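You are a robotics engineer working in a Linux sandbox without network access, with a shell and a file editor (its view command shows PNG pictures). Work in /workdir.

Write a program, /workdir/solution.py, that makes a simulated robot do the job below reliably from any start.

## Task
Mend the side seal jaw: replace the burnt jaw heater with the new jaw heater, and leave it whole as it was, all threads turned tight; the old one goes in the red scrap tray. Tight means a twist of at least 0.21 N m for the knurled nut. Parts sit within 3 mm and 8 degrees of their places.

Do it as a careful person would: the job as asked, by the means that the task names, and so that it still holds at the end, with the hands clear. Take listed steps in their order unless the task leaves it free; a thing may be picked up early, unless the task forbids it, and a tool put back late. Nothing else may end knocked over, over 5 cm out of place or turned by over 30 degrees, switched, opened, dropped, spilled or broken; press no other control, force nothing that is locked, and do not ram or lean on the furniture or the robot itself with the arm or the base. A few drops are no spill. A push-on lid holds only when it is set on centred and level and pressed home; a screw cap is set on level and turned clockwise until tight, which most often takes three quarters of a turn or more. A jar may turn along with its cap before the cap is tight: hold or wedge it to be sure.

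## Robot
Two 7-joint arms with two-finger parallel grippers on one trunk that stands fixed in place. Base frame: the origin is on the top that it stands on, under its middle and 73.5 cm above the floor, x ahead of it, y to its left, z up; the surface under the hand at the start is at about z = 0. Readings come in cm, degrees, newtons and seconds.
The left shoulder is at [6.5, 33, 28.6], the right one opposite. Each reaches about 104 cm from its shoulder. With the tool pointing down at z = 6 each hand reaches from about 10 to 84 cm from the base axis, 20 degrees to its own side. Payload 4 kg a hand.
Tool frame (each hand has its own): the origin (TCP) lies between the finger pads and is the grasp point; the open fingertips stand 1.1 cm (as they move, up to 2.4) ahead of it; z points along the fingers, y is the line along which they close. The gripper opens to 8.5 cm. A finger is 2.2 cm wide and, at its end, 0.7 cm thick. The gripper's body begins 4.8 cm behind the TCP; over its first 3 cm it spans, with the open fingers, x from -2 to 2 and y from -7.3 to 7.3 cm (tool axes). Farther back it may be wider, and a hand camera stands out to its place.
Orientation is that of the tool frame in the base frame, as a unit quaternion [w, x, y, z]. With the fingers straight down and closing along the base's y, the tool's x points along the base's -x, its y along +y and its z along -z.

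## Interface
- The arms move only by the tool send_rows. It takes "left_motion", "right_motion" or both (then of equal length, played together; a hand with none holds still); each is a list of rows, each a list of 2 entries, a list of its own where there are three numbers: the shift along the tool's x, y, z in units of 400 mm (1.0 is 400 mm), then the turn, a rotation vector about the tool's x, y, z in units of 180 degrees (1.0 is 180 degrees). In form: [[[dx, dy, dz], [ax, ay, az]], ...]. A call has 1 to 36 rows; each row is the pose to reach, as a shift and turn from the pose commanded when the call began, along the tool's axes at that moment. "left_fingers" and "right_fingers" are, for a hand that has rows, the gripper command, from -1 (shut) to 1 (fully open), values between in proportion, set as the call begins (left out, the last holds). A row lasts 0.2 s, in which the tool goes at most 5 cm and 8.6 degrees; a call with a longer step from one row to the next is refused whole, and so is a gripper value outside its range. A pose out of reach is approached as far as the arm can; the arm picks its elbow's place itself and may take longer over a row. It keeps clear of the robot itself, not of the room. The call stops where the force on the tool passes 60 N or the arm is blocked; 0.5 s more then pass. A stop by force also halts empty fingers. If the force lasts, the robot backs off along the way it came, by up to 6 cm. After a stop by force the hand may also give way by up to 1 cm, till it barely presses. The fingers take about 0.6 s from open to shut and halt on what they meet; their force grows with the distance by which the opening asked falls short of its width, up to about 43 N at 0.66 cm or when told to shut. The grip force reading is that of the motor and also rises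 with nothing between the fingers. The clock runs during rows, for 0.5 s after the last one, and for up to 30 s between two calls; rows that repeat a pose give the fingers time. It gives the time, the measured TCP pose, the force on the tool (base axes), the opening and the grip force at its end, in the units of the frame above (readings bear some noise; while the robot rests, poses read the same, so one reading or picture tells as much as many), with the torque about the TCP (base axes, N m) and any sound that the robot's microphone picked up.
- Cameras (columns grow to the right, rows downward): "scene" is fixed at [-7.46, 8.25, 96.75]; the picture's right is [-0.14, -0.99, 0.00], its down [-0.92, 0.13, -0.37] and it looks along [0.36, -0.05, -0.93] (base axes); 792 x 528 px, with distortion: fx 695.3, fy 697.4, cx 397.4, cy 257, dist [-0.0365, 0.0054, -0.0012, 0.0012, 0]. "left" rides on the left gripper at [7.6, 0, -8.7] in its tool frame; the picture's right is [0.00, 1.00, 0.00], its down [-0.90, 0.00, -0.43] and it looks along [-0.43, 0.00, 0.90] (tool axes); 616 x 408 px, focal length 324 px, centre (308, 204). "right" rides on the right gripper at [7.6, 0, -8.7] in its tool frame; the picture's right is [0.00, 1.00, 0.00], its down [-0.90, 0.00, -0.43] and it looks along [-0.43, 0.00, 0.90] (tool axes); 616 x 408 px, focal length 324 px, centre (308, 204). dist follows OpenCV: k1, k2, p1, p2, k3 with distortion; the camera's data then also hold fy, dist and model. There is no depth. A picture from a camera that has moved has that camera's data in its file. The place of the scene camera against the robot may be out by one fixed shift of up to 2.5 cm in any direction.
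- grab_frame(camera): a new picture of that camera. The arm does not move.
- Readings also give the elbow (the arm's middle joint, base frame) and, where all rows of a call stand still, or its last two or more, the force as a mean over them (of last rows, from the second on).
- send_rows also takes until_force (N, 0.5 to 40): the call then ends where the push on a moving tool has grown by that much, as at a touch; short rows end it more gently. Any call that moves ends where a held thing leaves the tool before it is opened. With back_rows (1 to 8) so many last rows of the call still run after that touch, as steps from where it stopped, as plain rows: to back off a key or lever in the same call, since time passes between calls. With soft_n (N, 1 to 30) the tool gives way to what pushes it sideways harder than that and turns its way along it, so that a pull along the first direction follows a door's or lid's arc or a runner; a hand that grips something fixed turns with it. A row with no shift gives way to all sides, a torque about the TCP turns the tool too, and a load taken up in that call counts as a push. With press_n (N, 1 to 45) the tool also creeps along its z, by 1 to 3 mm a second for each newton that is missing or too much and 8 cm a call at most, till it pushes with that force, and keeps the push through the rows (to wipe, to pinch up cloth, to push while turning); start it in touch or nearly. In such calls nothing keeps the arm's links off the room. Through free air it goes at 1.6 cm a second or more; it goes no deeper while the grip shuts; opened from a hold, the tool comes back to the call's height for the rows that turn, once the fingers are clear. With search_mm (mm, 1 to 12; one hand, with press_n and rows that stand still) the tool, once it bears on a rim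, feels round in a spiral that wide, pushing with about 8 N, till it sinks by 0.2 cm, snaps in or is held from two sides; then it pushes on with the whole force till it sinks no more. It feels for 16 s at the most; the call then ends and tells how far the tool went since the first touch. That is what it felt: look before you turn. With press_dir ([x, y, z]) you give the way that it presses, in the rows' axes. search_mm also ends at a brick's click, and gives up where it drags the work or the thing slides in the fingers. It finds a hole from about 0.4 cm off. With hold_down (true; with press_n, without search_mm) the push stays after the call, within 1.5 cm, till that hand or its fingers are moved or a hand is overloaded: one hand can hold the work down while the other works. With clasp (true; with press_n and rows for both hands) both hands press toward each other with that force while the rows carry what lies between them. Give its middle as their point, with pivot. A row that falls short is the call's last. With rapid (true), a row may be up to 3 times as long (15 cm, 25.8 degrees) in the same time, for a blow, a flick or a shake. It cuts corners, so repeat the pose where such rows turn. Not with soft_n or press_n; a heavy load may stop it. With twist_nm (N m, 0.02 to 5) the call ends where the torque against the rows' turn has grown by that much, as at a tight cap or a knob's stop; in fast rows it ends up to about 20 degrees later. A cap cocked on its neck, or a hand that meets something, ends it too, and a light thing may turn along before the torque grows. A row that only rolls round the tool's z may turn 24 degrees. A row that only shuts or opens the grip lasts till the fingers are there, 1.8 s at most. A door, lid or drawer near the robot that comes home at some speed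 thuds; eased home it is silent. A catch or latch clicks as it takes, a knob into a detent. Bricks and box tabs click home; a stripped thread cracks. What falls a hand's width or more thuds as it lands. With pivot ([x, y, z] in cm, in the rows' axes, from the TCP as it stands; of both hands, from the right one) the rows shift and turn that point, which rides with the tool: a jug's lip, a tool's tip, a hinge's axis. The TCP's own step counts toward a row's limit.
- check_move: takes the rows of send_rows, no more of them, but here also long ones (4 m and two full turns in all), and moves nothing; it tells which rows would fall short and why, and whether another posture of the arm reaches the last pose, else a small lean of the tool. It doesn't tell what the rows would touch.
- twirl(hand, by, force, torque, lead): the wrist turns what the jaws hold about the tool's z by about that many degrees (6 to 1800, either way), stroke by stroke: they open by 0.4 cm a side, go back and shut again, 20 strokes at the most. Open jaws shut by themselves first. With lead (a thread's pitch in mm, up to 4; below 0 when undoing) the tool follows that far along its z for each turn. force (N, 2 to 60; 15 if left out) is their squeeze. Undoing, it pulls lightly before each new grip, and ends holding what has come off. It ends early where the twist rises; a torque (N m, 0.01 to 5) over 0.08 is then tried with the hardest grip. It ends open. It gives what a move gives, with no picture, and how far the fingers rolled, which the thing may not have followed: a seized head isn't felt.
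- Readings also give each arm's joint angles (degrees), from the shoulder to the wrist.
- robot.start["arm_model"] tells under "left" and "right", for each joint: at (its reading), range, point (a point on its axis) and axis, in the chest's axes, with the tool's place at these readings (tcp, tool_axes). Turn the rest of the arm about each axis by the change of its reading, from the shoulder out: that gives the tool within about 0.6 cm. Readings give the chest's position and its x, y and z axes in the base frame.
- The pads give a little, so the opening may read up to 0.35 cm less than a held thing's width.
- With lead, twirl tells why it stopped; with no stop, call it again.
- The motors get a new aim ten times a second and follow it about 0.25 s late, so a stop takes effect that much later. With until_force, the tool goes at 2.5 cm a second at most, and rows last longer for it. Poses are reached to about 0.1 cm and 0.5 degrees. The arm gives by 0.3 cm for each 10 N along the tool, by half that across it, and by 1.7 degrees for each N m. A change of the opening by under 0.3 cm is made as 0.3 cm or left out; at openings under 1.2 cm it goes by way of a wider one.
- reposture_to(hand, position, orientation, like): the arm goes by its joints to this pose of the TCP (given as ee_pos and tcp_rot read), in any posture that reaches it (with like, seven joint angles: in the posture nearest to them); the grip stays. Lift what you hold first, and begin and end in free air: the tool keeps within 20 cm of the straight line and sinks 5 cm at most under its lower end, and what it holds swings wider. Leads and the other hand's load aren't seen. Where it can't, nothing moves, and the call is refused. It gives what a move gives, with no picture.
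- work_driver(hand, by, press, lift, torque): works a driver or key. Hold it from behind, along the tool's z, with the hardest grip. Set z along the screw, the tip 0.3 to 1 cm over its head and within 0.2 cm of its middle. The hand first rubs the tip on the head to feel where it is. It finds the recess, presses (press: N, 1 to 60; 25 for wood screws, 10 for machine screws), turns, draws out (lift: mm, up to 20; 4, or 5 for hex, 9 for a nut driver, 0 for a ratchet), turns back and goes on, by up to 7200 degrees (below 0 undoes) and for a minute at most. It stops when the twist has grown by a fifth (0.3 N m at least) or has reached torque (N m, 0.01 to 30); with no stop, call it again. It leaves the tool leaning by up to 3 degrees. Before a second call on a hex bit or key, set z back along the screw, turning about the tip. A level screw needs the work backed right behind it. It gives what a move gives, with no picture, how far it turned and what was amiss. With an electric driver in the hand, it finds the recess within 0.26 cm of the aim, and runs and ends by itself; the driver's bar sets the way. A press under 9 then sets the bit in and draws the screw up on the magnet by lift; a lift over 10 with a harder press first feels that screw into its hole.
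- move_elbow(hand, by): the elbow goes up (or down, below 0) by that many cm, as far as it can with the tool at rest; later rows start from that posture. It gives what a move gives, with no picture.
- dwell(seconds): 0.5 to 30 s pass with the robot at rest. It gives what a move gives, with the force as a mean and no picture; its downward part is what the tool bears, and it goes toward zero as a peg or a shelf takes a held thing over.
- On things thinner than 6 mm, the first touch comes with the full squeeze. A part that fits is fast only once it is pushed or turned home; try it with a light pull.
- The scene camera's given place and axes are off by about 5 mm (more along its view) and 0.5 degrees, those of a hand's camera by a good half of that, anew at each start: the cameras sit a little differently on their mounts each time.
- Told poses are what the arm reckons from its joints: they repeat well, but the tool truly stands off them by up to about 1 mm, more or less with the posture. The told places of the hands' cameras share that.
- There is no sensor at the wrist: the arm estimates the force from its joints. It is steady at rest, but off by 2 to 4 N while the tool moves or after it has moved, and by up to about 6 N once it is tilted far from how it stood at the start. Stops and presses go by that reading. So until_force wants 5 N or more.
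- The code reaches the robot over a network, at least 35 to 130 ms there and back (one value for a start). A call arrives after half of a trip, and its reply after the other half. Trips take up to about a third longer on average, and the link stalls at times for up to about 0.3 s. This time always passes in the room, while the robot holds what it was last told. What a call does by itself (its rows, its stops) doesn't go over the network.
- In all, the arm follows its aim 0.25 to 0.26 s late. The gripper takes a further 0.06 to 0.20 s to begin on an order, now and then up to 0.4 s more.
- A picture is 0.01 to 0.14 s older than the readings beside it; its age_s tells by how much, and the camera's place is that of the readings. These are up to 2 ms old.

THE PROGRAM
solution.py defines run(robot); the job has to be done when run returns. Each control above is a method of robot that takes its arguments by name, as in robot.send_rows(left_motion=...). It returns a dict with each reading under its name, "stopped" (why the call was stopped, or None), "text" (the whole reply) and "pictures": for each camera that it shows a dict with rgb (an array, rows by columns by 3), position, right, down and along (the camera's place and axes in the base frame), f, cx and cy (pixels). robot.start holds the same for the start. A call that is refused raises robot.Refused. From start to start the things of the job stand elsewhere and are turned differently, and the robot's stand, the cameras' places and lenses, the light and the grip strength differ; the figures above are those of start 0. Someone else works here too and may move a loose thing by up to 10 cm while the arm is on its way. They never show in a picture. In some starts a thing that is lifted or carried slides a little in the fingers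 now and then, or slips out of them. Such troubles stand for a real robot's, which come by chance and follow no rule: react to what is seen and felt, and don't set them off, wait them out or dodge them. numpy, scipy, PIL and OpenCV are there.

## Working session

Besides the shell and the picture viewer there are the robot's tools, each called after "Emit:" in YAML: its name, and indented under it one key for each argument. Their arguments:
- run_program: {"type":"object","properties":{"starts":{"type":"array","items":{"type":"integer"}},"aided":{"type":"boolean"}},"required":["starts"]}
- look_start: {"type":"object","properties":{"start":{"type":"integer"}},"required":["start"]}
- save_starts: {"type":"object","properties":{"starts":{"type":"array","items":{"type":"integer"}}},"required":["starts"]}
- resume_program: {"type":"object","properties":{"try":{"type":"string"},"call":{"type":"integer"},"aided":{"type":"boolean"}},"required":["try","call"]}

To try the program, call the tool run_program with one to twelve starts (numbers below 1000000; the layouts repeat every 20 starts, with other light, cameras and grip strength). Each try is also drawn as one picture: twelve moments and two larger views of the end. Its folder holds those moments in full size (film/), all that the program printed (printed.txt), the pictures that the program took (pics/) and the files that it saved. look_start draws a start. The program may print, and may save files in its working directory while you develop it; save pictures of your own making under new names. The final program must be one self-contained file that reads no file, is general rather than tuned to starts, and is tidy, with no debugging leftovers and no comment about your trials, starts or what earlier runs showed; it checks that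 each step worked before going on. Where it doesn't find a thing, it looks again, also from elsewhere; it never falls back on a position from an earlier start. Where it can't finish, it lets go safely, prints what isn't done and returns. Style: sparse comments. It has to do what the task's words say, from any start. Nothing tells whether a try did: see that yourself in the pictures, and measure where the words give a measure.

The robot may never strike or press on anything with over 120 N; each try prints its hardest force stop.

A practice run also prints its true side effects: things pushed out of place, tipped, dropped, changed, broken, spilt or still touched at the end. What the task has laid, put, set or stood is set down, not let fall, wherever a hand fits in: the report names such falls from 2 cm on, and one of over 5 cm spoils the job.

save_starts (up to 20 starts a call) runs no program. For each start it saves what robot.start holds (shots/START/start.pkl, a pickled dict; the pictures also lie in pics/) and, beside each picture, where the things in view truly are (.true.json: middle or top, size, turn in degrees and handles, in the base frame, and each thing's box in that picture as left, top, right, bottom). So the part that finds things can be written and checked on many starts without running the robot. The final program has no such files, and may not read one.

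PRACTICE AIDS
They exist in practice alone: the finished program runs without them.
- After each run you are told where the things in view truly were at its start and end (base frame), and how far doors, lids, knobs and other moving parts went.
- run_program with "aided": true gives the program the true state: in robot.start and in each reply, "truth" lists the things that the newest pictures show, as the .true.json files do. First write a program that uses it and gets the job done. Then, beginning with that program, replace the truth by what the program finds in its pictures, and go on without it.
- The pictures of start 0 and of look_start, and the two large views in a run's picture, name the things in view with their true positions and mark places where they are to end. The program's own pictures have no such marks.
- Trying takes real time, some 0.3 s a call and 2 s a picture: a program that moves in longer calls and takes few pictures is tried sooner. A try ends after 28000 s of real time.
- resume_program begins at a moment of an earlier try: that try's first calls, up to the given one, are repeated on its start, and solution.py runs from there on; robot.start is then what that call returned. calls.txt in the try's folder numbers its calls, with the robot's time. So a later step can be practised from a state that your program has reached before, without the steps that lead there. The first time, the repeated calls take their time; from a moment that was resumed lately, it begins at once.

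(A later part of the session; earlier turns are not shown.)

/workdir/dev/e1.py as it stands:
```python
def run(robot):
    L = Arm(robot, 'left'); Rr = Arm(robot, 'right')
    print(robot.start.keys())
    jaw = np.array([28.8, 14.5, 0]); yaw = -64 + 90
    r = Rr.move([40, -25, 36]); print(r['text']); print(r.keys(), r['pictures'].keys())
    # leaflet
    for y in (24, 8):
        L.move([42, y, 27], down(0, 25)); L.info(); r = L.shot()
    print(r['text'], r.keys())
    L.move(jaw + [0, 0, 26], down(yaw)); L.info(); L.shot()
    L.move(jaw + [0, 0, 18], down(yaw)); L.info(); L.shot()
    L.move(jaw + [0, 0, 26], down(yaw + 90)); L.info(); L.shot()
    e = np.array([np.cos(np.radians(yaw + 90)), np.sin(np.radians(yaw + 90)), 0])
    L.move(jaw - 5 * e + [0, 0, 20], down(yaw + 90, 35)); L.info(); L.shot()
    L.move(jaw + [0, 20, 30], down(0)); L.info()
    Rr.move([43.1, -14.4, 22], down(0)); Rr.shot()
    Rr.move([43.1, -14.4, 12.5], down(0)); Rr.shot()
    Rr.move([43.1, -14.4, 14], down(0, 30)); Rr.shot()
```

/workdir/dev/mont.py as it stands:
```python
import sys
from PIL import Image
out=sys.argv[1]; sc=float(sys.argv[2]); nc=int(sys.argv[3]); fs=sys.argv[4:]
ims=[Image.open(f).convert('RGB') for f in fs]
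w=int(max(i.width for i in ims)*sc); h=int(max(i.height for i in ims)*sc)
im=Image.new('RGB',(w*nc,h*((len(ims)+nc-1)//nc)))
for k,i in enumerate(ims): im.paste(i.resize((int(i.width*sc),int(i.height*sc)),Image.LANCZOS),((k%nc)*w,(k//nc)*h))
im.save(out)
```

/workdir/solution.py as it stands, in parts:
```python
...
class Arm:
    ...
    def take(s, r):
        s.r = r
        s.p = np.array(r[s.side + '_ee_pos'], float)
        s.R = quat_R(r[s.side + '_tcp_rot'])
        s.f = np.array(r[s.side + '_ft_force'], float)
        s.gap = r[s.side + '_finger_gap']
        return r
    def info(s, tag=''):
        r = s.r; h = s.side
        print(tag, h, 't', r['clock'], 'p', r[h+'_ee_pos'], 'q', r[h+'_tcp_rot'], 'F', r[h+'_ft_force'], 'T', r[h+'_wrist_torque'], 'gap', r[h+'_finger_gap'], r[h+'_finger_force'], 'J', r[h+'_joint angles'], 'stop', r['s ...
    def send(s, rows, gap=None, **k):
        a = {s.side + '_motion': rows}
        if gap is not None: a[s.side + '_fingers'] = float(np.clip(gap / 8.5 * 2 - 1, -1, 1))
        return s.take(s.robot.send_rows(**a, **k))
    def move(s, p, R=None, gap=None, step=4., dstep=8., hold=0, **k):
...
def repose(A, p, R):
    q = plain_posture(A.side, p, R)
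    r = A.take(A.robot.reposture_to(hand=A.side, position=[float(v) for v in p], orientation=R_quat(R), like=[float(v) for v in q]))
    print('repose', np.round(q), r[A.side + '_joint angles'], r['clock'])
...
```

```bash
cd /workdir; cat > dev/motion.py <<'EOF'
import numpy as np
import cv2
from scipy.spatial.transform import Rotation as Rot

UP = np.array([0., 0., 1.])
STILL = [[0., 0., 0.], [0., 0., 0.]]


class Failed(Exception):
    """A step did not work; the step above it may try again."""


class OutOfTime(Exception):
    pass


def wrap(deg, period=360.):
    return (deg + period / 2) % period - period / 2


def turn(axis, deg):
    return Rot.from_euler(axis, deg, degrees=True).as_matrix()


def heading(deg):
    return np.array([np.cos(np.radians(deg)), np.sin(np.radians(deg)), 0.])


def bearing(v):
    return float(np.degrees(np.arctan2(v[1], v[0])))


def at_height(p, z):
    return np.array([p[0], p[1], z], float)


def down(yaw, pitch=0.):
    """Fingers down, camera looking toward yaw; a positive pitch swings the fingers that way."""
    return turn('z', yaw) @ turn('y', 180 - pitch)


def yaw_pitch(R):
    yaw = bearing(R[:, 1]) - 90
    return yaw, float(np.degrees(np.arctan2(R[:, 2] @ heading(yaw), -R[2, 2])))


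class Arm:
    UPPER, FORE, WRIST = 42.08, 31.43, 30.95

    def __init__(self, link, side):
        self.link, self.side = link, side
        self.sign = 1 if side == 'left' else -1
        self.shoulder = np.array([6., 33. * self.sign, 28.6])

    def reading(self, name):
        return self.link.state[f'{self.side}_{name}']

    @property
    def p(self):
        return np.array(self.reading('ee_pos'), float)

    @property
    def R(self):
        return Rot.from_quat(np.roll(self.reading('tcp_rot'), -1)).as_matrix()

    @property
    def gap(self):
        return self.reading('finger_gap')

    @property
    def force(self):
        return np.array(self.reading('ft_force'), float)

    @property
    def joints(self):
        return np.array(self.reading('joint angles'), float)

    def posture(self, p, R):
        """Joint angles with the elbow up, and the distance from shoulder to wrist."""
        w = p - self.WRIST * R[:, 2] - self.shoulder
        d = np.linalg.norm(w)
        q4 = np.arccos(np.clip((d * d - self.UPPER ** 2 - self.FORE ** 2) / (2 * self.UPPER * self.FORE), -1, 1))
        q2 = np.arccos(w[2] / d) - np.arctan2(self.FORE * np.sin(q4), self.UPPER + self.FORE * np.cos(q4))
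        q1, q2, q4 = bearing(w), np.degrees(q2), np.degrees(q4)
        M = (turn('z', q1) @ turn('y', q2 + q4)).T @ R @ np.diag([-1., -1., 1.])
        q5, q6, q7 = bearing(M[:, 2]), np.degrees(np.arccos(np.clip(M[2, 2], -1, 1))), bearing([-M[2, 0], M[2, 1]])
        return np.array([-self.sign * q1, q2, 0., q4, self.sign * q5, q6, self.sign * q7]), d

    def margin(self, p, R):
        """How far a pose lies inside the arm's reach, roughly in cm."""
        q, d = self.posture(p, R)
        return min(d - 24.8, 73. - d, (112 - q[5]) / 4, (q[5] - 4) / 2, (165 - abs(q[6])) / 6, (130 - abs(q[4])) / 6)

    def easy_yaw(self, p):
        """The yaw at which the last joint is in mid range."""
        return bearing(p - self.shoulder) + 180

    def send(self, rows, gap=None, **options):
        rows = [[[float(v) / 40 for v in s], [float(v) / 180 for v in t]] for s, t in rows]
        if gap is not None:
            options[f'{self.side}_fingers'] = float(np.clip(gap / 4.25 - 1, -1, 1))
        return self.link.call('send_rows', **{f'{self.side}_motion': rows}, **options)

    def follow(self, poses, gap=None, **options):
        """Plays absolute poses as rows; returns why it stopped, if it did."""
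        for k in range(0, len(poses), 30):
            p0, R0 = self.p, self.R
            if np.linalg.norm(poses[k][0] - p0) > 4.9 or Rot.from_matrix(R0.T @ poses[k][1]).magnitude() > np.radians(8.55):
                return 'fell short'
            rows = [(R0.T @ (p - p0), Rot.from_matrix(R0.T @ R).as_rotvec(degrees=True)) for p, R in poses[k:k + 30][:36]]
            stop = self.send(rows, gap, **options)['stopped']
            if stop:
                return stop
        return None

    def line(self, p, R=None, step=3., gap=None, **options):
        p0, R0 = self.p, self.R
        w = np.zeros(3) if R is None else Rot.from_matrix(R0.T @ R).as_rotvec()
        n = int(max(np.linalg.norm(p - p0) / step, np.degrees(np.linalg.norm(w)) / 7)) + 1
        poses = [(p0 + (p - p0) * t, R0 @ Rot.from_rotvec(w * t).as_matrix()) for t in np.arange(1, n + 1) / n]
        return self.follow(poses, gap, **options)

    def arc(self, p, R, gap=None):
        """Goes round the shoulder and turns the way that keeps the last joint in range."""
        def polar(p, R):
            yaw, pitch = yaw_pitch(R)
            v = p - self.shoulder
            return np.array([np.hypot(v[0], v[1]), bearing(v), p[2], wrap(yaw - self.easy_yaw(p)), pitch])
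        a, b = polar(self.p, self.R), polar(p, R)
        joint = -self.sign * self.joints[6]
        if abs(a[4]) < 10 and abs(a[3] - joint) > 180:
            a[3] += 360 * np.sign(joint)
        d = b - a
        length = np.linalg.norm([d[0], np.radians(d[1]) * max(a[0], b[0]), d[2]])
        n = int(max(length / 4, np.hypot(d[1] + d[3], d[4]) / 7.5)) + 1
        poses = []
        for t in np.arange(1, n + 1) / n:
            r, az, z, rel, pitch = a + d * t
            poses.append((at_height(self.shoulder + r * heading(az), z), down(az + 180 + rel, pitch)))
        for k in range(0, n, 20):
            stop = self.follow(poses[k:k + 20], gap)
            if stop:
                return stop
        return None

    def repose(self, p, R):
        self.link.call('reposture_to', hand=self.side, position=[float(v) for v in p],
                       orientation=[float(v) for v in np.roll(Rot.from_matrix(R).as_quat(), 1)],
                       like=[float(v) for v in self.posture(p, R)[0]])

    def fingers(self, gap):
        self.send([STILL], gap)

    def roll(self, deg, sink=0., gap=None, step=23.5, **options):
        """Turns about the tool's axis, clockwise seen from above; the fingers move first."""
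        n = int(abs(deg) / step) + 1
        rows = [([0, 0, sink * t], [0, 0, deg * t]) for t in np.arange(1, n + 1) / n]
        return self.send([STILL] * (gap is not None) + rows, gap, **options)['stopped']


class Link:
    MAX_CLOCK, MAX_CALLS = 3000., 2500

    def __init__(self, robot):
        self.robot, self.state, self.calls = robot, dict(robot.start), 0

    def call(self, name, **args):
        self.calls += 1
        if self.calls > self.MAX_CALLS or self.state['clock'] > self.MAX_CLOCK:
            raise OutOfTime
        reply = getattr(self.robot, name)(**args)
        self.state.update(reply)
        return reply
EOF
cat > dev/dbg.py <<'EOF'


def show(r, names=None):
    print('   ', '; '.join(f"{t['name']} {t.get('centre')} y{t['yaw']} t{t.get('tilt')}" for t in r.get('truth', []) if names is None or t['name'] in names))
def brief(A, tag):
    s = A.link.state
    print(tag, 't', s['clock'], A.p.tolist(), 'F', A.force.tolist(), 'Tz', A.reading('wrist_torque')[2], 'g', A.gap, 'J', np.round(A.joints).astype(int).tolist(), (s['stopped'] or '')[:60], *[f'{k}={v}' for k, v in s.items() if 'sound' in k or 'heard' in k])
def shot(A):
    return A.link.call('grab_frame', camera=A.side)
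def V(*a): return np.array(a, float)
EOF
cat > dev/e6.py <<'EOF'
H = ['jaw heater', 'burnt jaw heater', 'heater holder', 'scrap tray']
def run(robot):
    Link.MAX_CLOCK = robot.start['clock'] + 330; Link.MAX_CALLS = 200
    link = Link(robot); L = Arm(link, 'left')
    yaw = -64; c = V(28.8, 14.5, 0); e = heading(yaw)
    b = c - 2.1 * e
    R = down(yaw + 180)
    L.line(b + 17 * UP, R, gap=3.0); L.line(b + 11.6 * UP, R); brief(L, 'at'); L.fingers(0); brief(L, 'grip'); shot(L)
    for d in (0.3, 2.7, 4.5):
        L.line(L.p + d * UP, R, step=0.5); brief(L, ' up')
    show(shot(L), H)
    # capture range of the bore
    for off in (0.15, 0.3):
        L.line(b + off * e + 18.4 * UP, R); L.line(b + off * e + 16.5 * UP, R, step=0.1, until_force=6); brief(L, f'off {off}'); show(shot(L), ['burnt jaw heater'])
        L.line(at_height(L.p, 19), R)
    L.line(L.p + 5 * UP, R); shot(L)
    R = down(90, 20); L.arc(V(25.5, -22, 20), R); brief(L, 'tray'); show(shot(L), H)
    L.line(V(25.5, -22, 11), R); L.line(V(25.5, -22, 7), R, step=0.15, until_force=5); brief(L, 'set'); show(shot(L), H)
    L.fingers(2.6); L.line(L.p - 10 * R[:, 2]); show(shot(L), H)
    n = V(43.1, -14.4, 0); R = down(yaw + 180)
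    L.arc(n + 18 * UP, R, gap=3.5); shot(L); brief(L, 'holder')
    L.line(n + 9.4 * UP, R, step=2); L.fingers(0); brief(L, 'grip'); shot(L)
    for d in (0.5, 3, 11):
        L.line(L.p + d * UP, R, step=1); brief(L, ' up')
    show(shot(L), H)
    L.arc(b + 24 * UP, R); shot(L); L.line(b + 18.6 * UP, R); show(shot(L), H); brief(L, 'over')
    L.line(b + 16.5 * UP, R, step=0.1, until_force=6); brief(L, 'in'); shot(L)
    L.line(b + 11.2 * UP, R, step=0.3, until_force=8); brief(L, 'in'); show(shot(L), H)
    L.fingers(3); L.line(L.p + 8 * UP); show(shot(L), H)
    # bar and guard back, with offsets
    for name, spot, zg, zs, z0 in (('terminal bar', V(29.07, 52.04, 0), 2.62, 13.5, 17.5), ('heat guard', V(36.15, 42.04, 0), 3.7, 13.7, 16.0)):
        L.arc(spot + 20 * UP, down(180), gap=6); L.line(spot + zg * UP, down(180)); L.fingers(0); L.line(spot + 21 * UP, down(180))
        L.arc(c + 21 * UP, R); shot(L)
        for off in (0.25, 0.15, 0):
            L.line(c + off * e + z0 * UP, R); L.line(c + off * e + (z0 - 1.3) * UP, R, step=0.1, until_force=6); brief(L, f'{name} off {off}'); show(shot(L), [name])
            if off: L.line(at_height(L.p, z0), R)
        L.line(c + (zs - 0.4) * UP, R, step=0.2, until_force=6); brief(L, 'seat'); L.fingers(6); L.line(c + 20 * UP, R); show(shot(L), [name])
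    for spot, s, offs in ((V(38.03, 31.05, 0), -1, (0.25, 0.15, 0)), (V(39.02, 24, 0), 1, (0,))):
        n = c + s * 4.55 * e
        L.arc(spot + 20 * UP, down(160), gap=4.5); L.line(spot + 2.58 * UP, down(160)); L.fingers(0); L.line(spot + 20 * UP, down(160))
        L.arc(n + 20 * UP, R); shot(L)
        for off in offs:
            L.line(n + off * e + 17.4 * UP, R); L.line(n + off * e + 15.5 * UP, R, step=0.1, until_force=6); brief(L, f'nut off {off}'); show(shot(L), ['knurled nut'])
            if off: L.line(at_height(L.p, 17.4), R)
        L.fingers(3.8); L.line(n + 20 * UP, R); show(shot(L), ['knurled nut'])
EOF
cat dev/motion.py dev/dbg.py dev/e6.py > solution.py; python3 -c "
exec(open('solution.py').read())
class K: state={}
A=Arm(K,'left'); B=Arm(K,'right')
print(A.posture(V(28.8,14.5,26),down(116)), A.posture(V(28.8,14.5,17),down(206,35)), B.posture(V(28.8,-14.5,17),down(-206,35)))
print(yaw_pitch(down(33,20)), A.easy_yaw(V(28.8,14.5,26)), A.margin(V(25.5,-22,9),down(90,20)), A.posture(V(25.5,-22,20),down(90,20)))
"
```

```text
(array([3.90559962e+01, 1.47361546e+00, 0.00000000e+00, 1.14400859e+02,
       3.28887524e-15, 6.41255256e+01, 2.49440038e+01]), np.float64(40.81436634323753)) (array([ 15.45892139,  27.49141744,   0.        , 111.10742289,
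       -23.72306107,  70.72097692, -27.6368604 ]), np.float64(42.49713484407264)) (array([ 15.45892139,  27.49141744,   0.        , 111.10742289,
       -23.72306107,  70.72097692, -27.6368604 ]), np.float64(42.49713484407264))
(33.000000000000014, 20.000000000000007) 140.94400384046656 3.9228879967471215 (array([ 73.44164346,  61.54394064,   0.        ,  27.66666763,
         5.95098783, 109.9226742 ,  17.64416293]), np.float64(71.42327427528836))
```

```bash
cd /workdir; sed -i 's/R = down(90, 20); L.arc/R = down(90, -20); L.arc/' dev/e6.py; cat dev/motion.py dev/dbg.py dev/e6.py > solution.py
```

```text
(no output)
```

Emit:
resume_program:
  try: "006_start0"
  call: 123
  aided: true

```text
start 0: the program ran to its end; ended at 445 s after 120 calls; force stops 0; side effects: none; picture: runs/008_start0/film.png
truly, at the start (base frame, cm): side seal jaw middle [28.8, 14.5, 7.2], turned -64.0 degrees; jaw heater middle [43.1, -14.4, 5.0], turned -121.0 degrees; heat guard middle [28.8, 14.5, 11.5], turned -64.0 degrees; knurled nut middle [26.8, 18.6, 13.7], turned -64.0 degrees; knurled nut middle [30.8, 10.4, 13.7], turned -64.0 degrees; red scrap tray top [25.5, -22.0, 0.4], turned -90.0 degrees; leaflet middle [54.7, 15.5, 13.3], turned -89.0 degrees; heater holder middle [39.6, -20.1, 1.7], turned -121.0 degrees
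truly, at the end (base frame, cm): side seal jaw middle [28.8, 14.5, 7.2], turned -64.0 degrees; jaw heater middle [34.0, 10.6, 2.1], turned -159.0 degrees; jaw heater middle [29.7, 12.6, 7.2], turned -64.0 degrees; heat probe middle [28.8, 14.5, 7.9], turned -64.0 degrees; terminal bar middle [28.8, 53.9, 0.8], turned -5.0 degrees; heat guard middle [35.6, 40.1, 1.4], turned -18.0 degrees; knurled nut middle [26.8, 18.6, 14.3], turned 41.0 degrees; knurled nut middle [30.8, 10.3, 14.3], turned 41.0 degrees; burnt jaw heater middle [25.6, -22.1, 1.1], turned -73.0 degrees; red scrap tray top [25.5, -22.0, 0.4], turned -90.0 degrees; leaflet middle [54.7, 15.5, 13.3], turned -89.0 degrees; heater holder middle [39.6, -20.1, 1.7], turned -121.0 degrees; scrap tray middle [25.5, -22.0, 2.5], turned -90.0 degrees
.0 t0
terminal bar off 0.25 t 356.8 [28.94, 14.2, 16.24] F [-0.3, 0.8, 0.9] Tz -0.03 g 0.0 J [25, 12, -16, 125, 5, 44, 20]  heard=thud
    
terminal bar off 0.15 t 361.6 [28.9, 14.42, 16.17] F [-1.1, 0.2, 1.0] Tz -0.03 g 0.0 J [25, 12, -16, 125, 5, 44, 20]  heard=thud
    
terminal bar off 0 t 366.5 [28.75, 14.52, 16.23] F [-0.6, 0.3, 0.8] Tz 0.02 g 0.0 J [25, 11, -16, 126, 4, 44, 20]  heard=thud
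    
seat t 370.7 [28.81, 14.47, 13.3] F [-0.5, 0.5, 1.7] Tz 0.07 g 0.0 J [26, 15, -16, 128, 7, 37, 18] stopped in row 16 (left hand): the force on the tool changed heard=thud
    terminal bar [28.8, 53.9, 0.8] y-5.0 t0
heat guard off 0.25 t 388.5 [29.0, 14.31, 14.73] F [-0.2, 0.2, 0.4] Tz 0.23 g 0.0 J [24, 14, -17, 126, 6, 41, 18]  heard=thud
    heat guard [35.6, 40.1, 1.4] y-18.0 t0
heat guard off 0.15 t 393.3 [28.89, 14.33, 14.69] F [-0.1, 0.5, 1.2] Tz 0.12 g 0.0 J [24, 14, -17, 126, 6, 41, 18]  heard=thud
    heat guard [35.6, 40.1, 1.4] y-18.0 t0
heat guard off 0 t 398.3 [28.75, 14.5, 14.68] F [-0.7, -1.0, 1.3] Tz 0.12 g 0.0 J [24, 14, -17, 127, 6, 40, 18]  heard=thud
    heat guard [35.6, 40.1, 1.4] y-18.0 t0
seat t 400.5 [28.86, 14.54, 13.33] F [-1.2, 0.1, 1.7] Tz 0.08 g 0.0 J [25, 15, -17, 128, 8, 37, 17]  heard=thud
    heat guard [35.6, 40.1, 1.4] y-18.0 t0
nut off 0.25 t 417.5 [26.97, 18.42, 16.96] F [-0.7, 0.7, 1.8] Tz 0.17 g 2.76 J [18, 6, -18, 130, 2, 44, 26] stopped in row 9 (left hand): the force on the tool changed  heard=thud
    knurled nut [27.0, 18.4, 15.2] y42.0 t0; knurled nut [39.0, 24.0, 0.8] y86.0 t0
nut off 0.15 t 421.3 [26.8, 18.56, 16.86] F [0.1, 1.3, 1.4] Tz 0.04 g 2.76 J [18, 6, -18, 131, 3, 44, 26] stopped in row 9 (left hand): the force on the tool changed  heard=thud
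    knurled nut [26.8, 18.5, 15.1] y41.0 t1; knurled nut [39.0, 24.0, 0.8] y86.0 t0
nut off 0 t 426.3 [26.81, 18.64, 16.14] F [-1.0, 1.7, 1.7] Tz 0.05 g 2.72 J [18, 7, -18, 132, 3, 42, 27] stopped in row 14 (left hand): the force on the tool changed heard=thud
    knurled nut [26.8, 18.6, 14.3] y41.0 t0; knurled nut [39.0, 24.0, 0.8] y86.0 t0
    knurled nut [26.8, 18.6, 14.3] y41.0 t0; knurled nut [39.0, 24.0, 0.8] y86.0 t0
nut off 0 t 443.4 [30.77, 10.43, 16.14] F [-0.4, 0.1, 0.1] Tz 0.07 g 2.76 J [25, 17, -21, 119, 8, 46, 13] stopped in row 15 (left hand): the force on the tool changed heard=thud
    knurled nut [26.8, 18.6, 14.3] y41.0 t0; knurled nut [30.8, 10.3, 14.3] y41.0 t0
    knurled nut [26.8, 18.6, 14.3] y41.0 t0; knurled nut [30.8, 10.3, 14.3] y41.0 t0
```

```bash
cd /workdir; cat runs/008_start0/printed.txt | cut -c1-220
```

```text
at t 288.4 [27.87, 16.38, 11.59] F [-1.1, 1.0, 1.4] Tz 0.06 g 3.04 J [23, 16, -17, 133, 9, 32, 17] 
grip t 289.3 [27.87, 16.39, 11.56] F [-1.1, 1.1, 1.4] Tz -0.08 g 1.6 J [23, 16, -17, 133, 9, 32, 17] 
 up t 290.1 [27.93, 16.38, 11.89] F [-1.7, 1.4, 0.6] Tz 0.01 g 1.6 J [23, 16, -17, 132, 8, 33, 18] 
 up t 291.8 [27.9, 16.41, 14.59] F [-1.5, 1.6, -0.2] Tz -0.37 g 1.6 J [20, 11, -19, 130, 5, 39, 21] 
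 up t 294.4 [27.9, 16.44, 19.08] F [-1.0, 1.3, -1.5] Tz -0.12 g 1.6 J [19, 6, -19, 125, 3, 49, 24] 
    jaw heater [43.1, -14.4, 5.0] y-121.0 t0; jaw heater [29.7, 12.6, 7.2] y-64.0 t0; burnt jaw heater [27.9, 16.4, 14.7] y-64.0 t0; heater holder [39.6, -20.1, 1.7] y-121.0 t0; scrap tray [25.5, -22.0, 2.5] y-90.0 t0
off 0.15 t 298.2 [27.95, 16.19, 17.53] F [-1.9, 1.1, 1.1] Tz 0.13 g 1.6 J [20, 8, -19, 127, 4, 46, 22] stopped in row 13 (left hand): the force on the tool changed
    burnt jaw heater [28.0, 16.2, 13.2] y-64.0 t0
off 0.3 t 302.7 [28.08, 16.18, 17.56] F [-1.0, -0.1, 2.2] Tz 0.16 g 1.6 J [20, 8, -19, 126, 4, 46, 22] stopped in row 12 (left hand): the force on the tool changed
    burnt jaw heater [28.1, 16.1, 13.2] y-64.0 t0
tray t 307.7 [25.33, -22.04, 20.07] F [-0.3, -0.3, -0.8] Tz -0.14 g 1.6 J [50, 33, -27, 89, 11, 42, 13] 
    jaw heater [43.1, -14.4, 5.0] y-121.0 t0; burnt jaw heater [25.3, -23.5, 15.9] y-90.0 t20; scrap tray [25.5, -22.0, 2.5] y-90.0 t0; heater holder [39.6, -20.1, 1.7] y-121.0 t0
set t 313.5 [25.56, -22.02, 8.68] F [-0.1, 0.8, 2.7] Tz -0.02 g 1.6 J [52, 42, -22, 97, 15, 25, 11] stopped in row 19 (left hand): the force on the tool changed
    jaw heater [43.1, -14.4, 5.0] y-121.0 t0; burnt jaw heater [25.5, -23.6, 4.6] y-90.0 t20; scrap tray [25.5, -22.0, 2.5] y-90.0 t0; heater holder [39.6, -20.1, 1.7] y-121.0 t0
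    jaw heater [43.1, -14.4, 5.0] y-121.0 t0; burnt jaw heater [25.6, -22.1, 1.1] y-73.0 t88; scrap tray [25.5, -22.0, 2.5] y-90.0 t0; heater holder [39.6, -20.1, 1.7] y-121.0 t0
holder t 317.7 [43.1, -14.54, 17.96] F [-0.8, 0.2, -0.2] Tz 0.02 g 3.56 J [45, 47, -15, 60, 11, 74, 6] 
grip t 320.6 [43.17, -14.44, 9.45] F [-0.9, 0.9, 1.1] Tz -0.01 g 1.6 J [45, 52, -14, 67, 12, 63, 5] 
 up t 321.4 [43.14, -14.41, 9.96] F [-0.8, 0.2, -1.5] Tz -0.24 g 1.6 J [45, 51, -14, 67, 12, 63, 4] 
 up t 323.4 [43.14, -14.37, 12.96] F [-0.9, 0.1, -1.2] Tz -0.05 g 1.6 J [45, 49, -14, 65, 12, 66, 5] 
 up t 326.4 [43.09, -14.41, 24.02] F [-0.1, 1.1, -1.2] Tz -0.17 g 1.6 J [46, 44, -15, 54, 10, 82, 6] 
    jaw heater [43.1, -14.3, 19.6] y-121.0 t0; burnt jaw heater [25.6, -22.1, 1.1] y-73.0 t88; heater holder [39.6, -20.1, 1.7] y-121.0 t0; scrap tray [25.5, -22.0, 2.5] y-90.0 t0
    jaw heater [34.0, 10.6, 2.1] y-159.0 t87; jaw heater [29.7, 12.6, 7.2] y-64.0 t0; heater holder [39.6, -20.1, 1.7] y-121.0 t0; scrap tray [25.5, -22.0, 2.5] y-90.0 t0
over t 329.7 [27.87, 16.45, 18.69] F [0.0, -0.6, 1.5] Tz 0.03 g 0.0 J [22, 6, -17, 126, 2, 48, 24]  heard=thud
in t 334.7 [27.9, 16.36, 16.44] F [0.4, 0.1, 2.2] Tz 0.04 g 0.0 J [22, 9, -17, 128, 4, 44, 22]  heard=thud
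in t 339.0 [27.92, 16.37, 11.29] F [-0.6, 1.4, 4.3] Tz 0.1 g 0.0 J [25, 16, -15, 133, 8, 32, 18]  heard=thud
    jaw heater [34.0, 10.6, 2.1] y-159.0 t87; jaw heater [29.7, 12.6, 7.2] y-64.0 t0; heater holder [39.6, -20.1, 1.7] y-121.0 t0; scrap tray [25.5, -22.0, 2.5] y-90.0 t0
    jaw heater [34.0, 10.6, 2.1] y-159.0 t87; jaw heater [29.7, 12.6, 7.2] y-64.0 t0; heater holder [39.6, -20.1, 1.7] y-121.0 t0; scrap tray [25.5, -22.0, 2.5] y-90.0 t0
terminal bar off 0.25 t 356.8 [28.94, 14.2, 16.24] F [-0.3, 0.8, 0.9] Tz -0.03 g 0.0 J [25, 12, -16, 125, 5, 44, 20]  heard=thud
    
terminal bar off 0.15 t 361.6 [28.9, 14.42, 16.17] F [-1.1, 0.2, 1.0] Tz -0.03 g 0.0 J [25, 12, -16, 125, 5, 44, 20]  heard=thud
    
terminal bar off 0 t 366.5 [28.75, 14.52, 16.23] F [-0.6, 0.3, 0.8] Tz 0.02 g 0.0 J [25, 11, -16, 126, 4, 44, 20]  heard=thud
    
seat t 370.7 [28.81, 14.47, 13.3] F [-0.5, 0.5, 1.7] Tz 0.07 g 0.0 J [26, 15, -16, 128, 7, 37, 18] stopped in row 16 (left hand): the force on the tool changed heard=thud
    terminal bar [28.8, 53.9, 0.8] y-5.0 t0
heat guard off 0.25 t 388.5 [29.0, 14.31, 14.73] F [-0.2, 0.2, 0.4] Tz 0.23 g 0.0 J [24, 14, -17, 126, 6, 41, 18]  heard=thud
    heat guard [35.6, 40.1, 1.4] y-18.0 t0
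heat guard off 0.15 t 393.3 [28.89, 14.33, 14.69] F [-0.1, 0.5, 1.2] Tz 0.12 g 0.0 J [24, 14, -17, 126, 6, 41, 18]  heard=thud
    heat guard [35.6, 40.1, 1.4] y-18.0 t0
heat guard off 0 t 398.3 [28.75, 14.5, 14.68] F [-0.7, -1.0, 1.3] Tz 0.12 g 0.0 J [24, 14, -17, 127, 6, 40, 18]  heard=thud
    heat guard [35.6, 40.1, 1.4] y-18.0 t0
seat t 400.5 [28.86, 14.54, 13.33] F [-1.2, 0.1, 1.7] Tz 0.08 g 0.0 J [25, 15, -17, 128, 8, 37, 17]  heard=thud
    heat guard [35.6, 40.1, 1.4] y-18.0 t0
nut off 0.25 t 417.5 [26.97, 18.42, 16.96] F [-0.7, 0.7, 1.8] Tz 0.17 g 2.76 J [18, 6, -18, 130, 2, 44, 26] stopped in row 9 (left hand): the force on the tool changed  heard=thud
    knurled nut [27.0, 18.4, 15.2] y42.0 t0; knurled nut [39.0, 24.0, 0.8] y86.0 t0
nut off 0.15 t 421.3 [26.8, 18.56, 16.86] F [0.1, 1.3, 1.4] Tz 0.04 g 2.76 J [18, 6, -18, 131, 3, 44, 26] stopped in row 9 (left hand): the force on the tool changed  heard=thud
    knurled nut [26.8, 18.5, 15.1] y41.0 t1; knurled nut [39.0, 24.0, 0.8] y86.0 t0
nut off 0 t 426.3 [26.81, 18.64, 16.14] F [-1.0, 1.7, 1.7] Tz 0.05 g 2.72 J [18, 7, -18, 132, 3, 42, 27] stopped in row 14 (left hand): the force on the tool changed heard=thud
    knurled nut [26.8, 18.6, 14.3] y41.0 t0; knurled nut [39.0, 24.0, 0.8] y86.0 t0
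    knurled nut [26.8, 18.6, 14.3] y41.0 t0; knurled nut [39.0, 24.0, 0.8] y86.0 t0
nut off 0 t 443.4 [30.77, 10.43, 16.14] F [-0.4, 0.1, 0.1] Tz 0.07 g 2.76 J [25, 17, -21, 119, 8, 46, 13] stopped in row 15 (left hand): the force on the tool changed heard=thud
    knurled nut [26.8, 18.6, 14.3] y41.0 t0; knurled nut [30.8, 10.3, 14.3] y41.0 t0
    knurled nut [26.8, 18.6, 14.3] y41.0 t0; knurled nut [30.8, 10.3, 14.3] y41.0 t0
```

View /workdir/runs/008_start0/film.png

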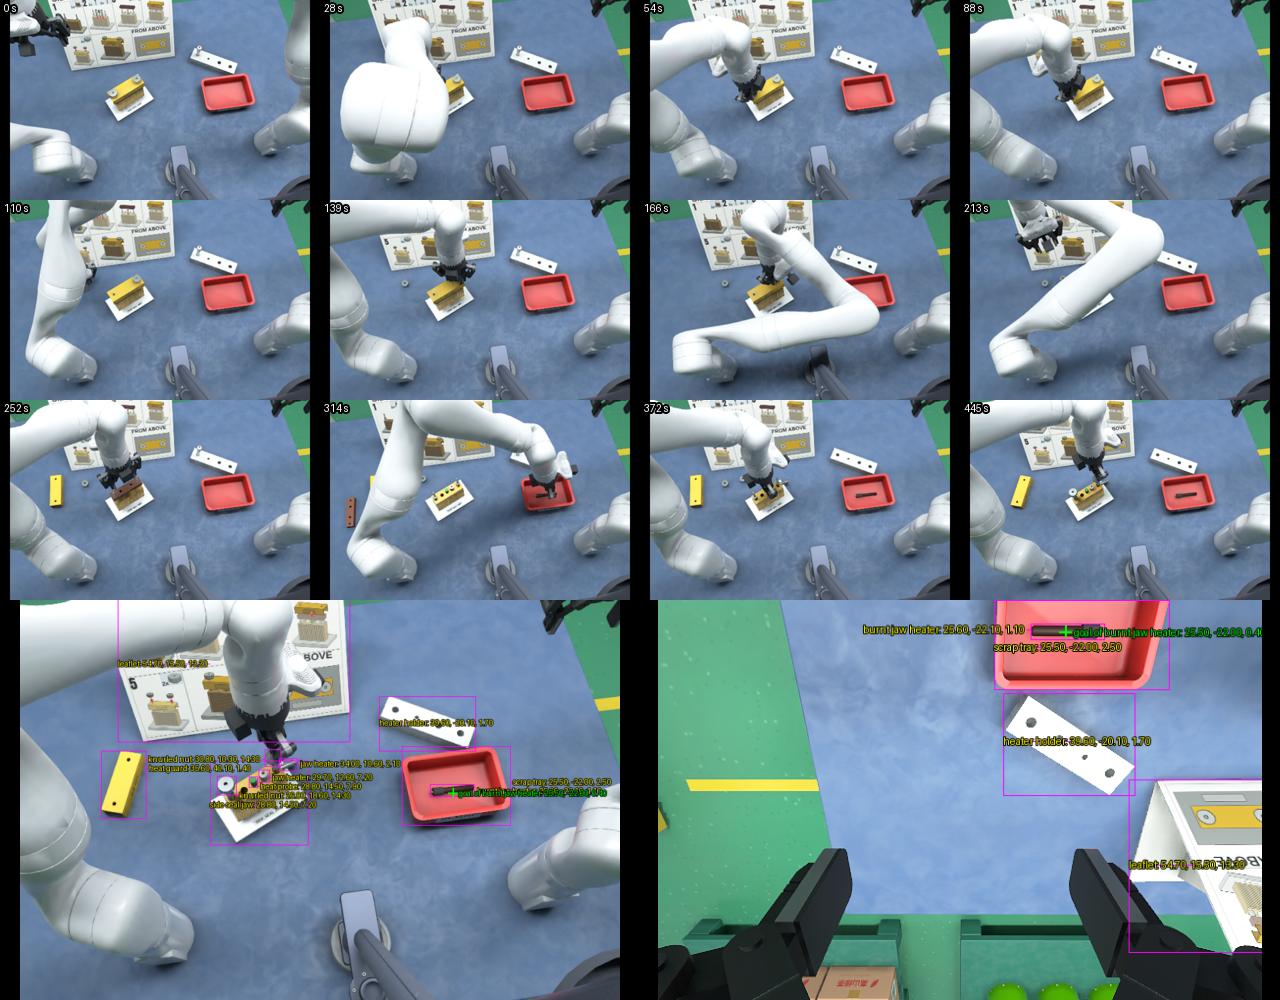

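```bash
cd /workdir; awk '$2>323 && $2<390' runs/008_start0/calls.txt | cut -d' ' -f1,2,4 | sed 's/send_rows/r/;s/grab_frame/g/' | tr '\n' ';'; ls runs/008_start0/film;  ls runs/008_start0/pics/*.png | sed 's/.*\///' | tr '\n' ' '
```

```text
156 323.4 r;157 326.4 r;158 326.4 g;159 328.3 r;160 328.4 g;161 329.7 r;162 329.8 g;163 334.7 r;164 334.8 g;165 339.0 r;166 339.0 g;167 340.2 r;168 341.3 r;169 341.4 g;170 344.9 r;171 347.4 r;172 348.5 r;173 349.8 r;174 352.6 r;175 352.6 g;176 353.6 r;177 356.8 r;178 356.8 g;179 357.6 r;180 358.4 r;181 361.6 r;182 361.6 g;183 362.4 r;184 363.1 r;185 366.5 r;186 366.6 g;187 370.7 r;188 372.0 r;189 373.3 r;190 373.4 g;191 376.5 r;192 378.2 r;193 379.9 r;194 381.2 r;195 384.3 r;196 384.4 g;197 385.3 r;198 388.5 r;199 388.5 g;200 389.3 r;00_0s.png
01_28s.png
02_54s.png
03_88s.png
04_110s.png
05_139s.png
06_166s.png
07_213s.png
08_252s.png
09_314s.png
10_372s.png
11_445s.png
154_left.png 158_left.png 162_left.png 166_left.png 170_left.png 173_left.png 175_left.png 178_left.png 182_left.png 184_left.png 187_left.png 191_left.png 193_left.png 195_left.png 198_left.png 200_left.png 203_left.png 210_left.png 213_left.png 217_left.png 221_left.png 226_left.png 232_left.png 235_left.png 240_left.png 244_left.png 248_left.png 254_left.png 258_left.png 262_left.png 266_left.png 269_left.png 276_left.png 279_left.png 282_left.png 
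```

```bash
cd /workdir; P=runs/008_start0/pics; python3 dev/mont.py pics/b.png 0.85 3 $P/{154,158,162,173,175,178,182,184,187,191,193,210}_left.png
```

```text
(no output)
```

View /workdir/pics/b.png

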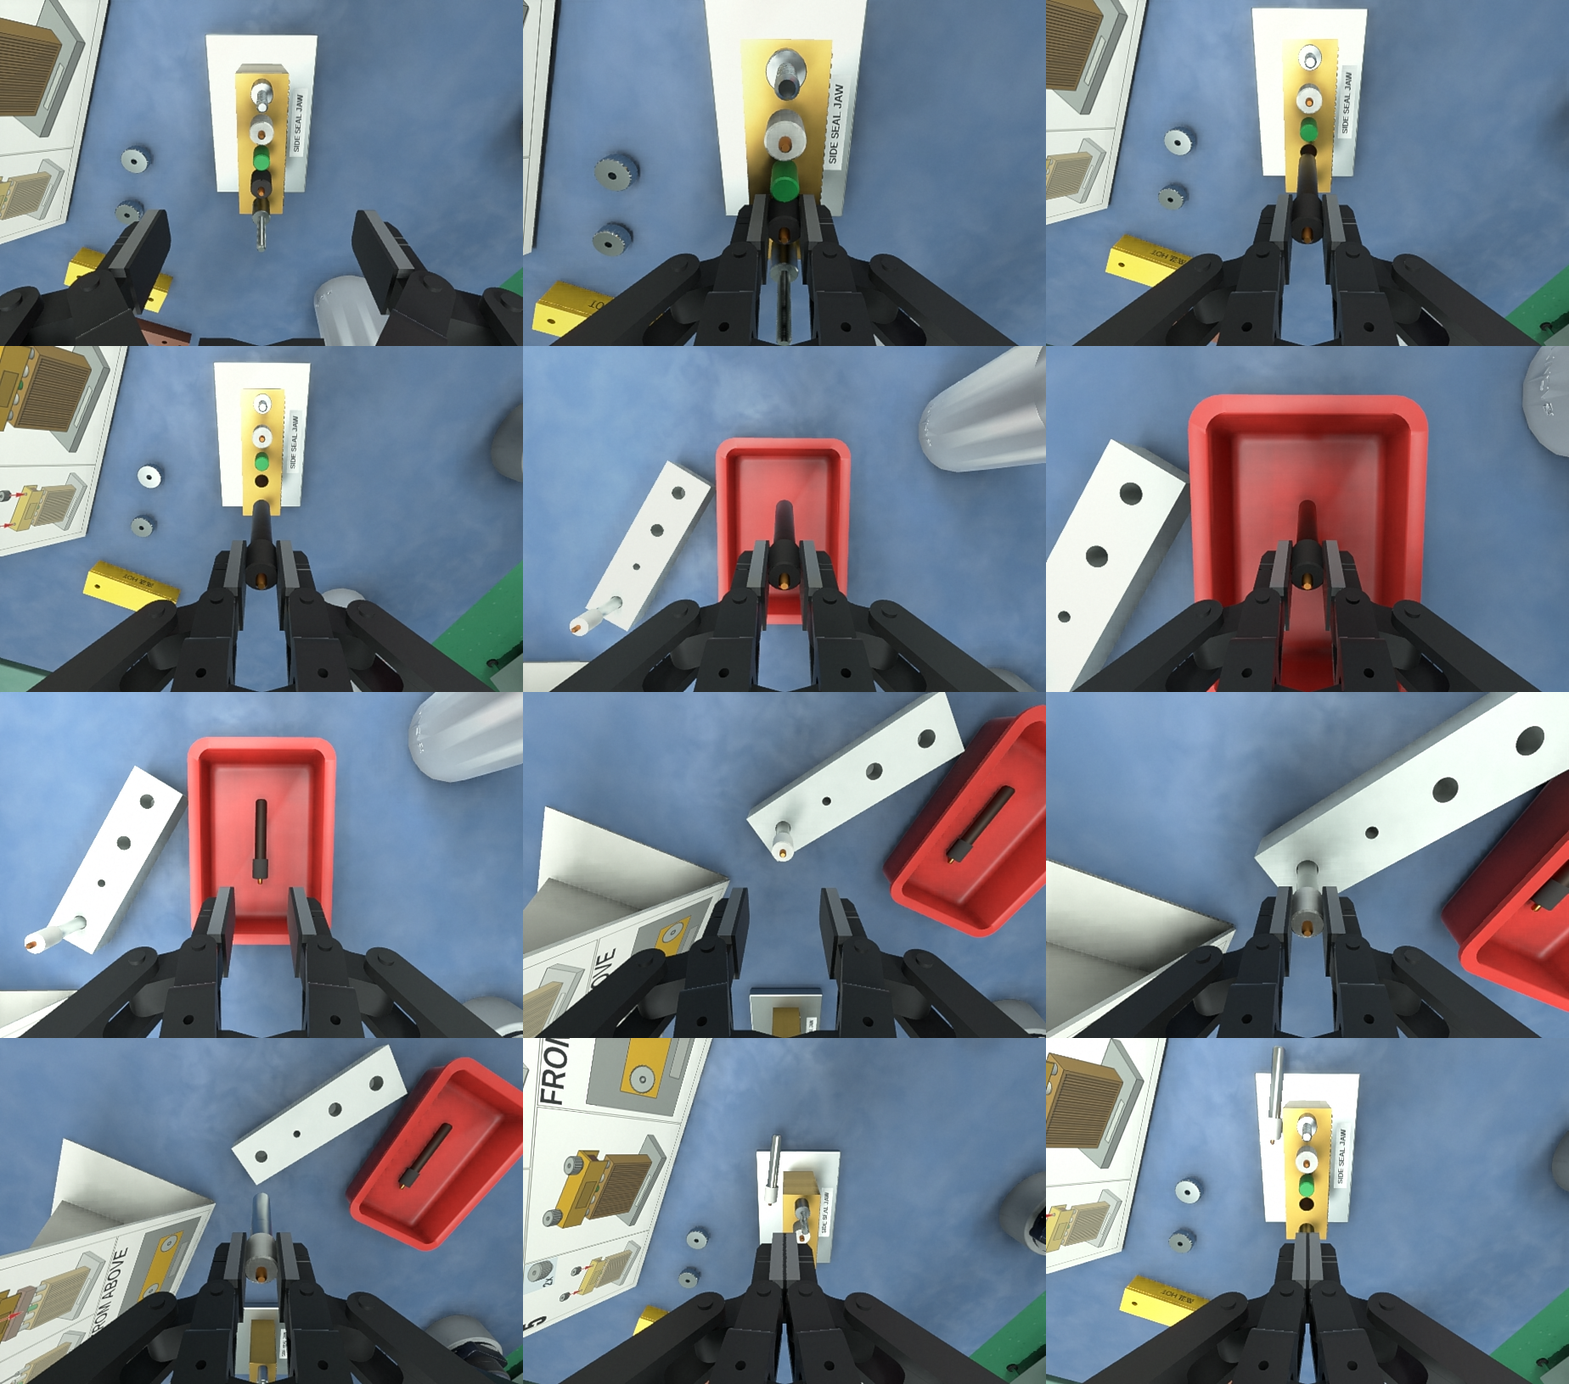

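```bash
cd /workdir; cat > dev/e7.py <<'EOF'
import json
def run(robot):
    Link.MAX_CLOCK = 200; Link.MAX_CALLS = 150
    link = Link(robot); L = Arm(link, 'left'); Rr = Arm(link, 'right')
    T = {}; log = []
    def snap(A, tag):
        r = shot(A); pic = r['pictures'][A.side]
        for t in r['truth']: T[t['name']] = t
        cv2.imwrite(f'v{len(log):02d}_{tag}.png', pic['rgb'][..., ::-1])
        log.append(dict(tag=tag, side=A.side, p=A.p.tolist(), R=A.R.tolist(), gap=A.gap, truth=r['truth'], **{k: np.array(v).tolist() for k, v in pic.items() if k != 'rgb'}))
        json.dump(log, open('views.json', 'w'))
        return r
    for A, p in ((Rr, V(45, -18, 38)), (L, V(42, 20, 38))):
        A.line(at_height(A.p, max(A.p[2], 37)))
        A.repose(p, down(180)); brief(A, 'survey')
    snap(Rr, 'survey'); snap(L, 'survey')
    c = at_height(T['side seal jaw']['centre'], 0); yaw = T['side seal jaw']['yaw']; e = heading(yaw)
    def score(A): return min(A.margin(c + s * e + z * UP, down(A.easy_yaw(c))) for s, z in ((-4.5, 15), (4.5, 15), (-2, 11.6), (2, 11.6), (-4.5, 22), (4.5, 22)))
    print('scores', score(L), score(Rr))
    A, B = (L, Rr) if score(L) > min(score(Rr), 3) else (Rr, L)
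    park = at_height(B.shoulder + 34 * heading(B.sign * 40), 36); B.arc(park, down(B.easy_yaw(park)))
    y0 = A.easy_yaw(c) + wrap(yaw - A.easy_yaw(c), 180)
    for d, z in ((0, 26), (-80, 20), (80, 20), (0, 18.5)):
        A.arc(c + z * UP, down(A.easy_yaw(c) + d if d else y0)); snap(A, 'jaw'); brief(A, 'jaw')
    A.line(c + 24 * UP)
    n = at_height([t for t in log[0]['truth'] + log[1]['truth'] if t['name'] == 'jaw heater' and t['centre'][2] < 6][0]['centre'], 0)
    R = down(A.easy_yaw(n))
    def hn(r): return [t for t in r['truth'] if t['name'] == 'jaw heater' and np.linalg.norm(at_height(t['centre'], 7.2) - (c + 2.1 * e + 7.2 * UP)) + abs(t['centre'][2] - 7.2) > 0.5]
    A.arc(n + 22 * UP, R, gap=3.5); r = snap(A, 'holder'); brief(A, 'holder')
    for k in range(2):
        m = at_height(hn(r)[0]['centre'], 0)
        if np.linalg.norm(m - n) > 0.3: print('MOVED', n, m)
        n = m; A.line(n + 22 * UP, R) if k else None; A.line(n + 13 * UP, R); r = snap(A, 'holder')
        if np.linalg.norm(at_height(hn(r)[0]['centre'], 0) - n) < 0.3: break
    A.line(n + 9.4 * UP, R, step=2); A.fingers(0); brief(A, 'grip')
    def rel(tag):
        r = snap(A, tag); h = hn(r)
        print(tag, link.state['clock'], 'gap', A.gap, 'rel', [(np.round(A.R.T @ (t['centre'] - A.p), 1).tolist(), t['tilt'], t['centre']) for t in h])
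    rel('held')
    stop = A.line(n + 24 * UP, R, step=1.5); rel('lifted')
    for k in range(4):
        if stop or A.gap < 1: break
        q = (c + 2 * e if k % 2 == 0 else n) + 24 * UP
        stop = A.arc(q, down(A.easy_yaw(q) + 30)); rel('carried')
    print('stop', stop)
    if A.gap < 1:
        A.line(A.p + 12 * UP, gap=8.5); rel('lost')
EOF
cat dev/motion.py dev/dbg.py dev/e7.py > solution.py
```

```text
(no output)
```

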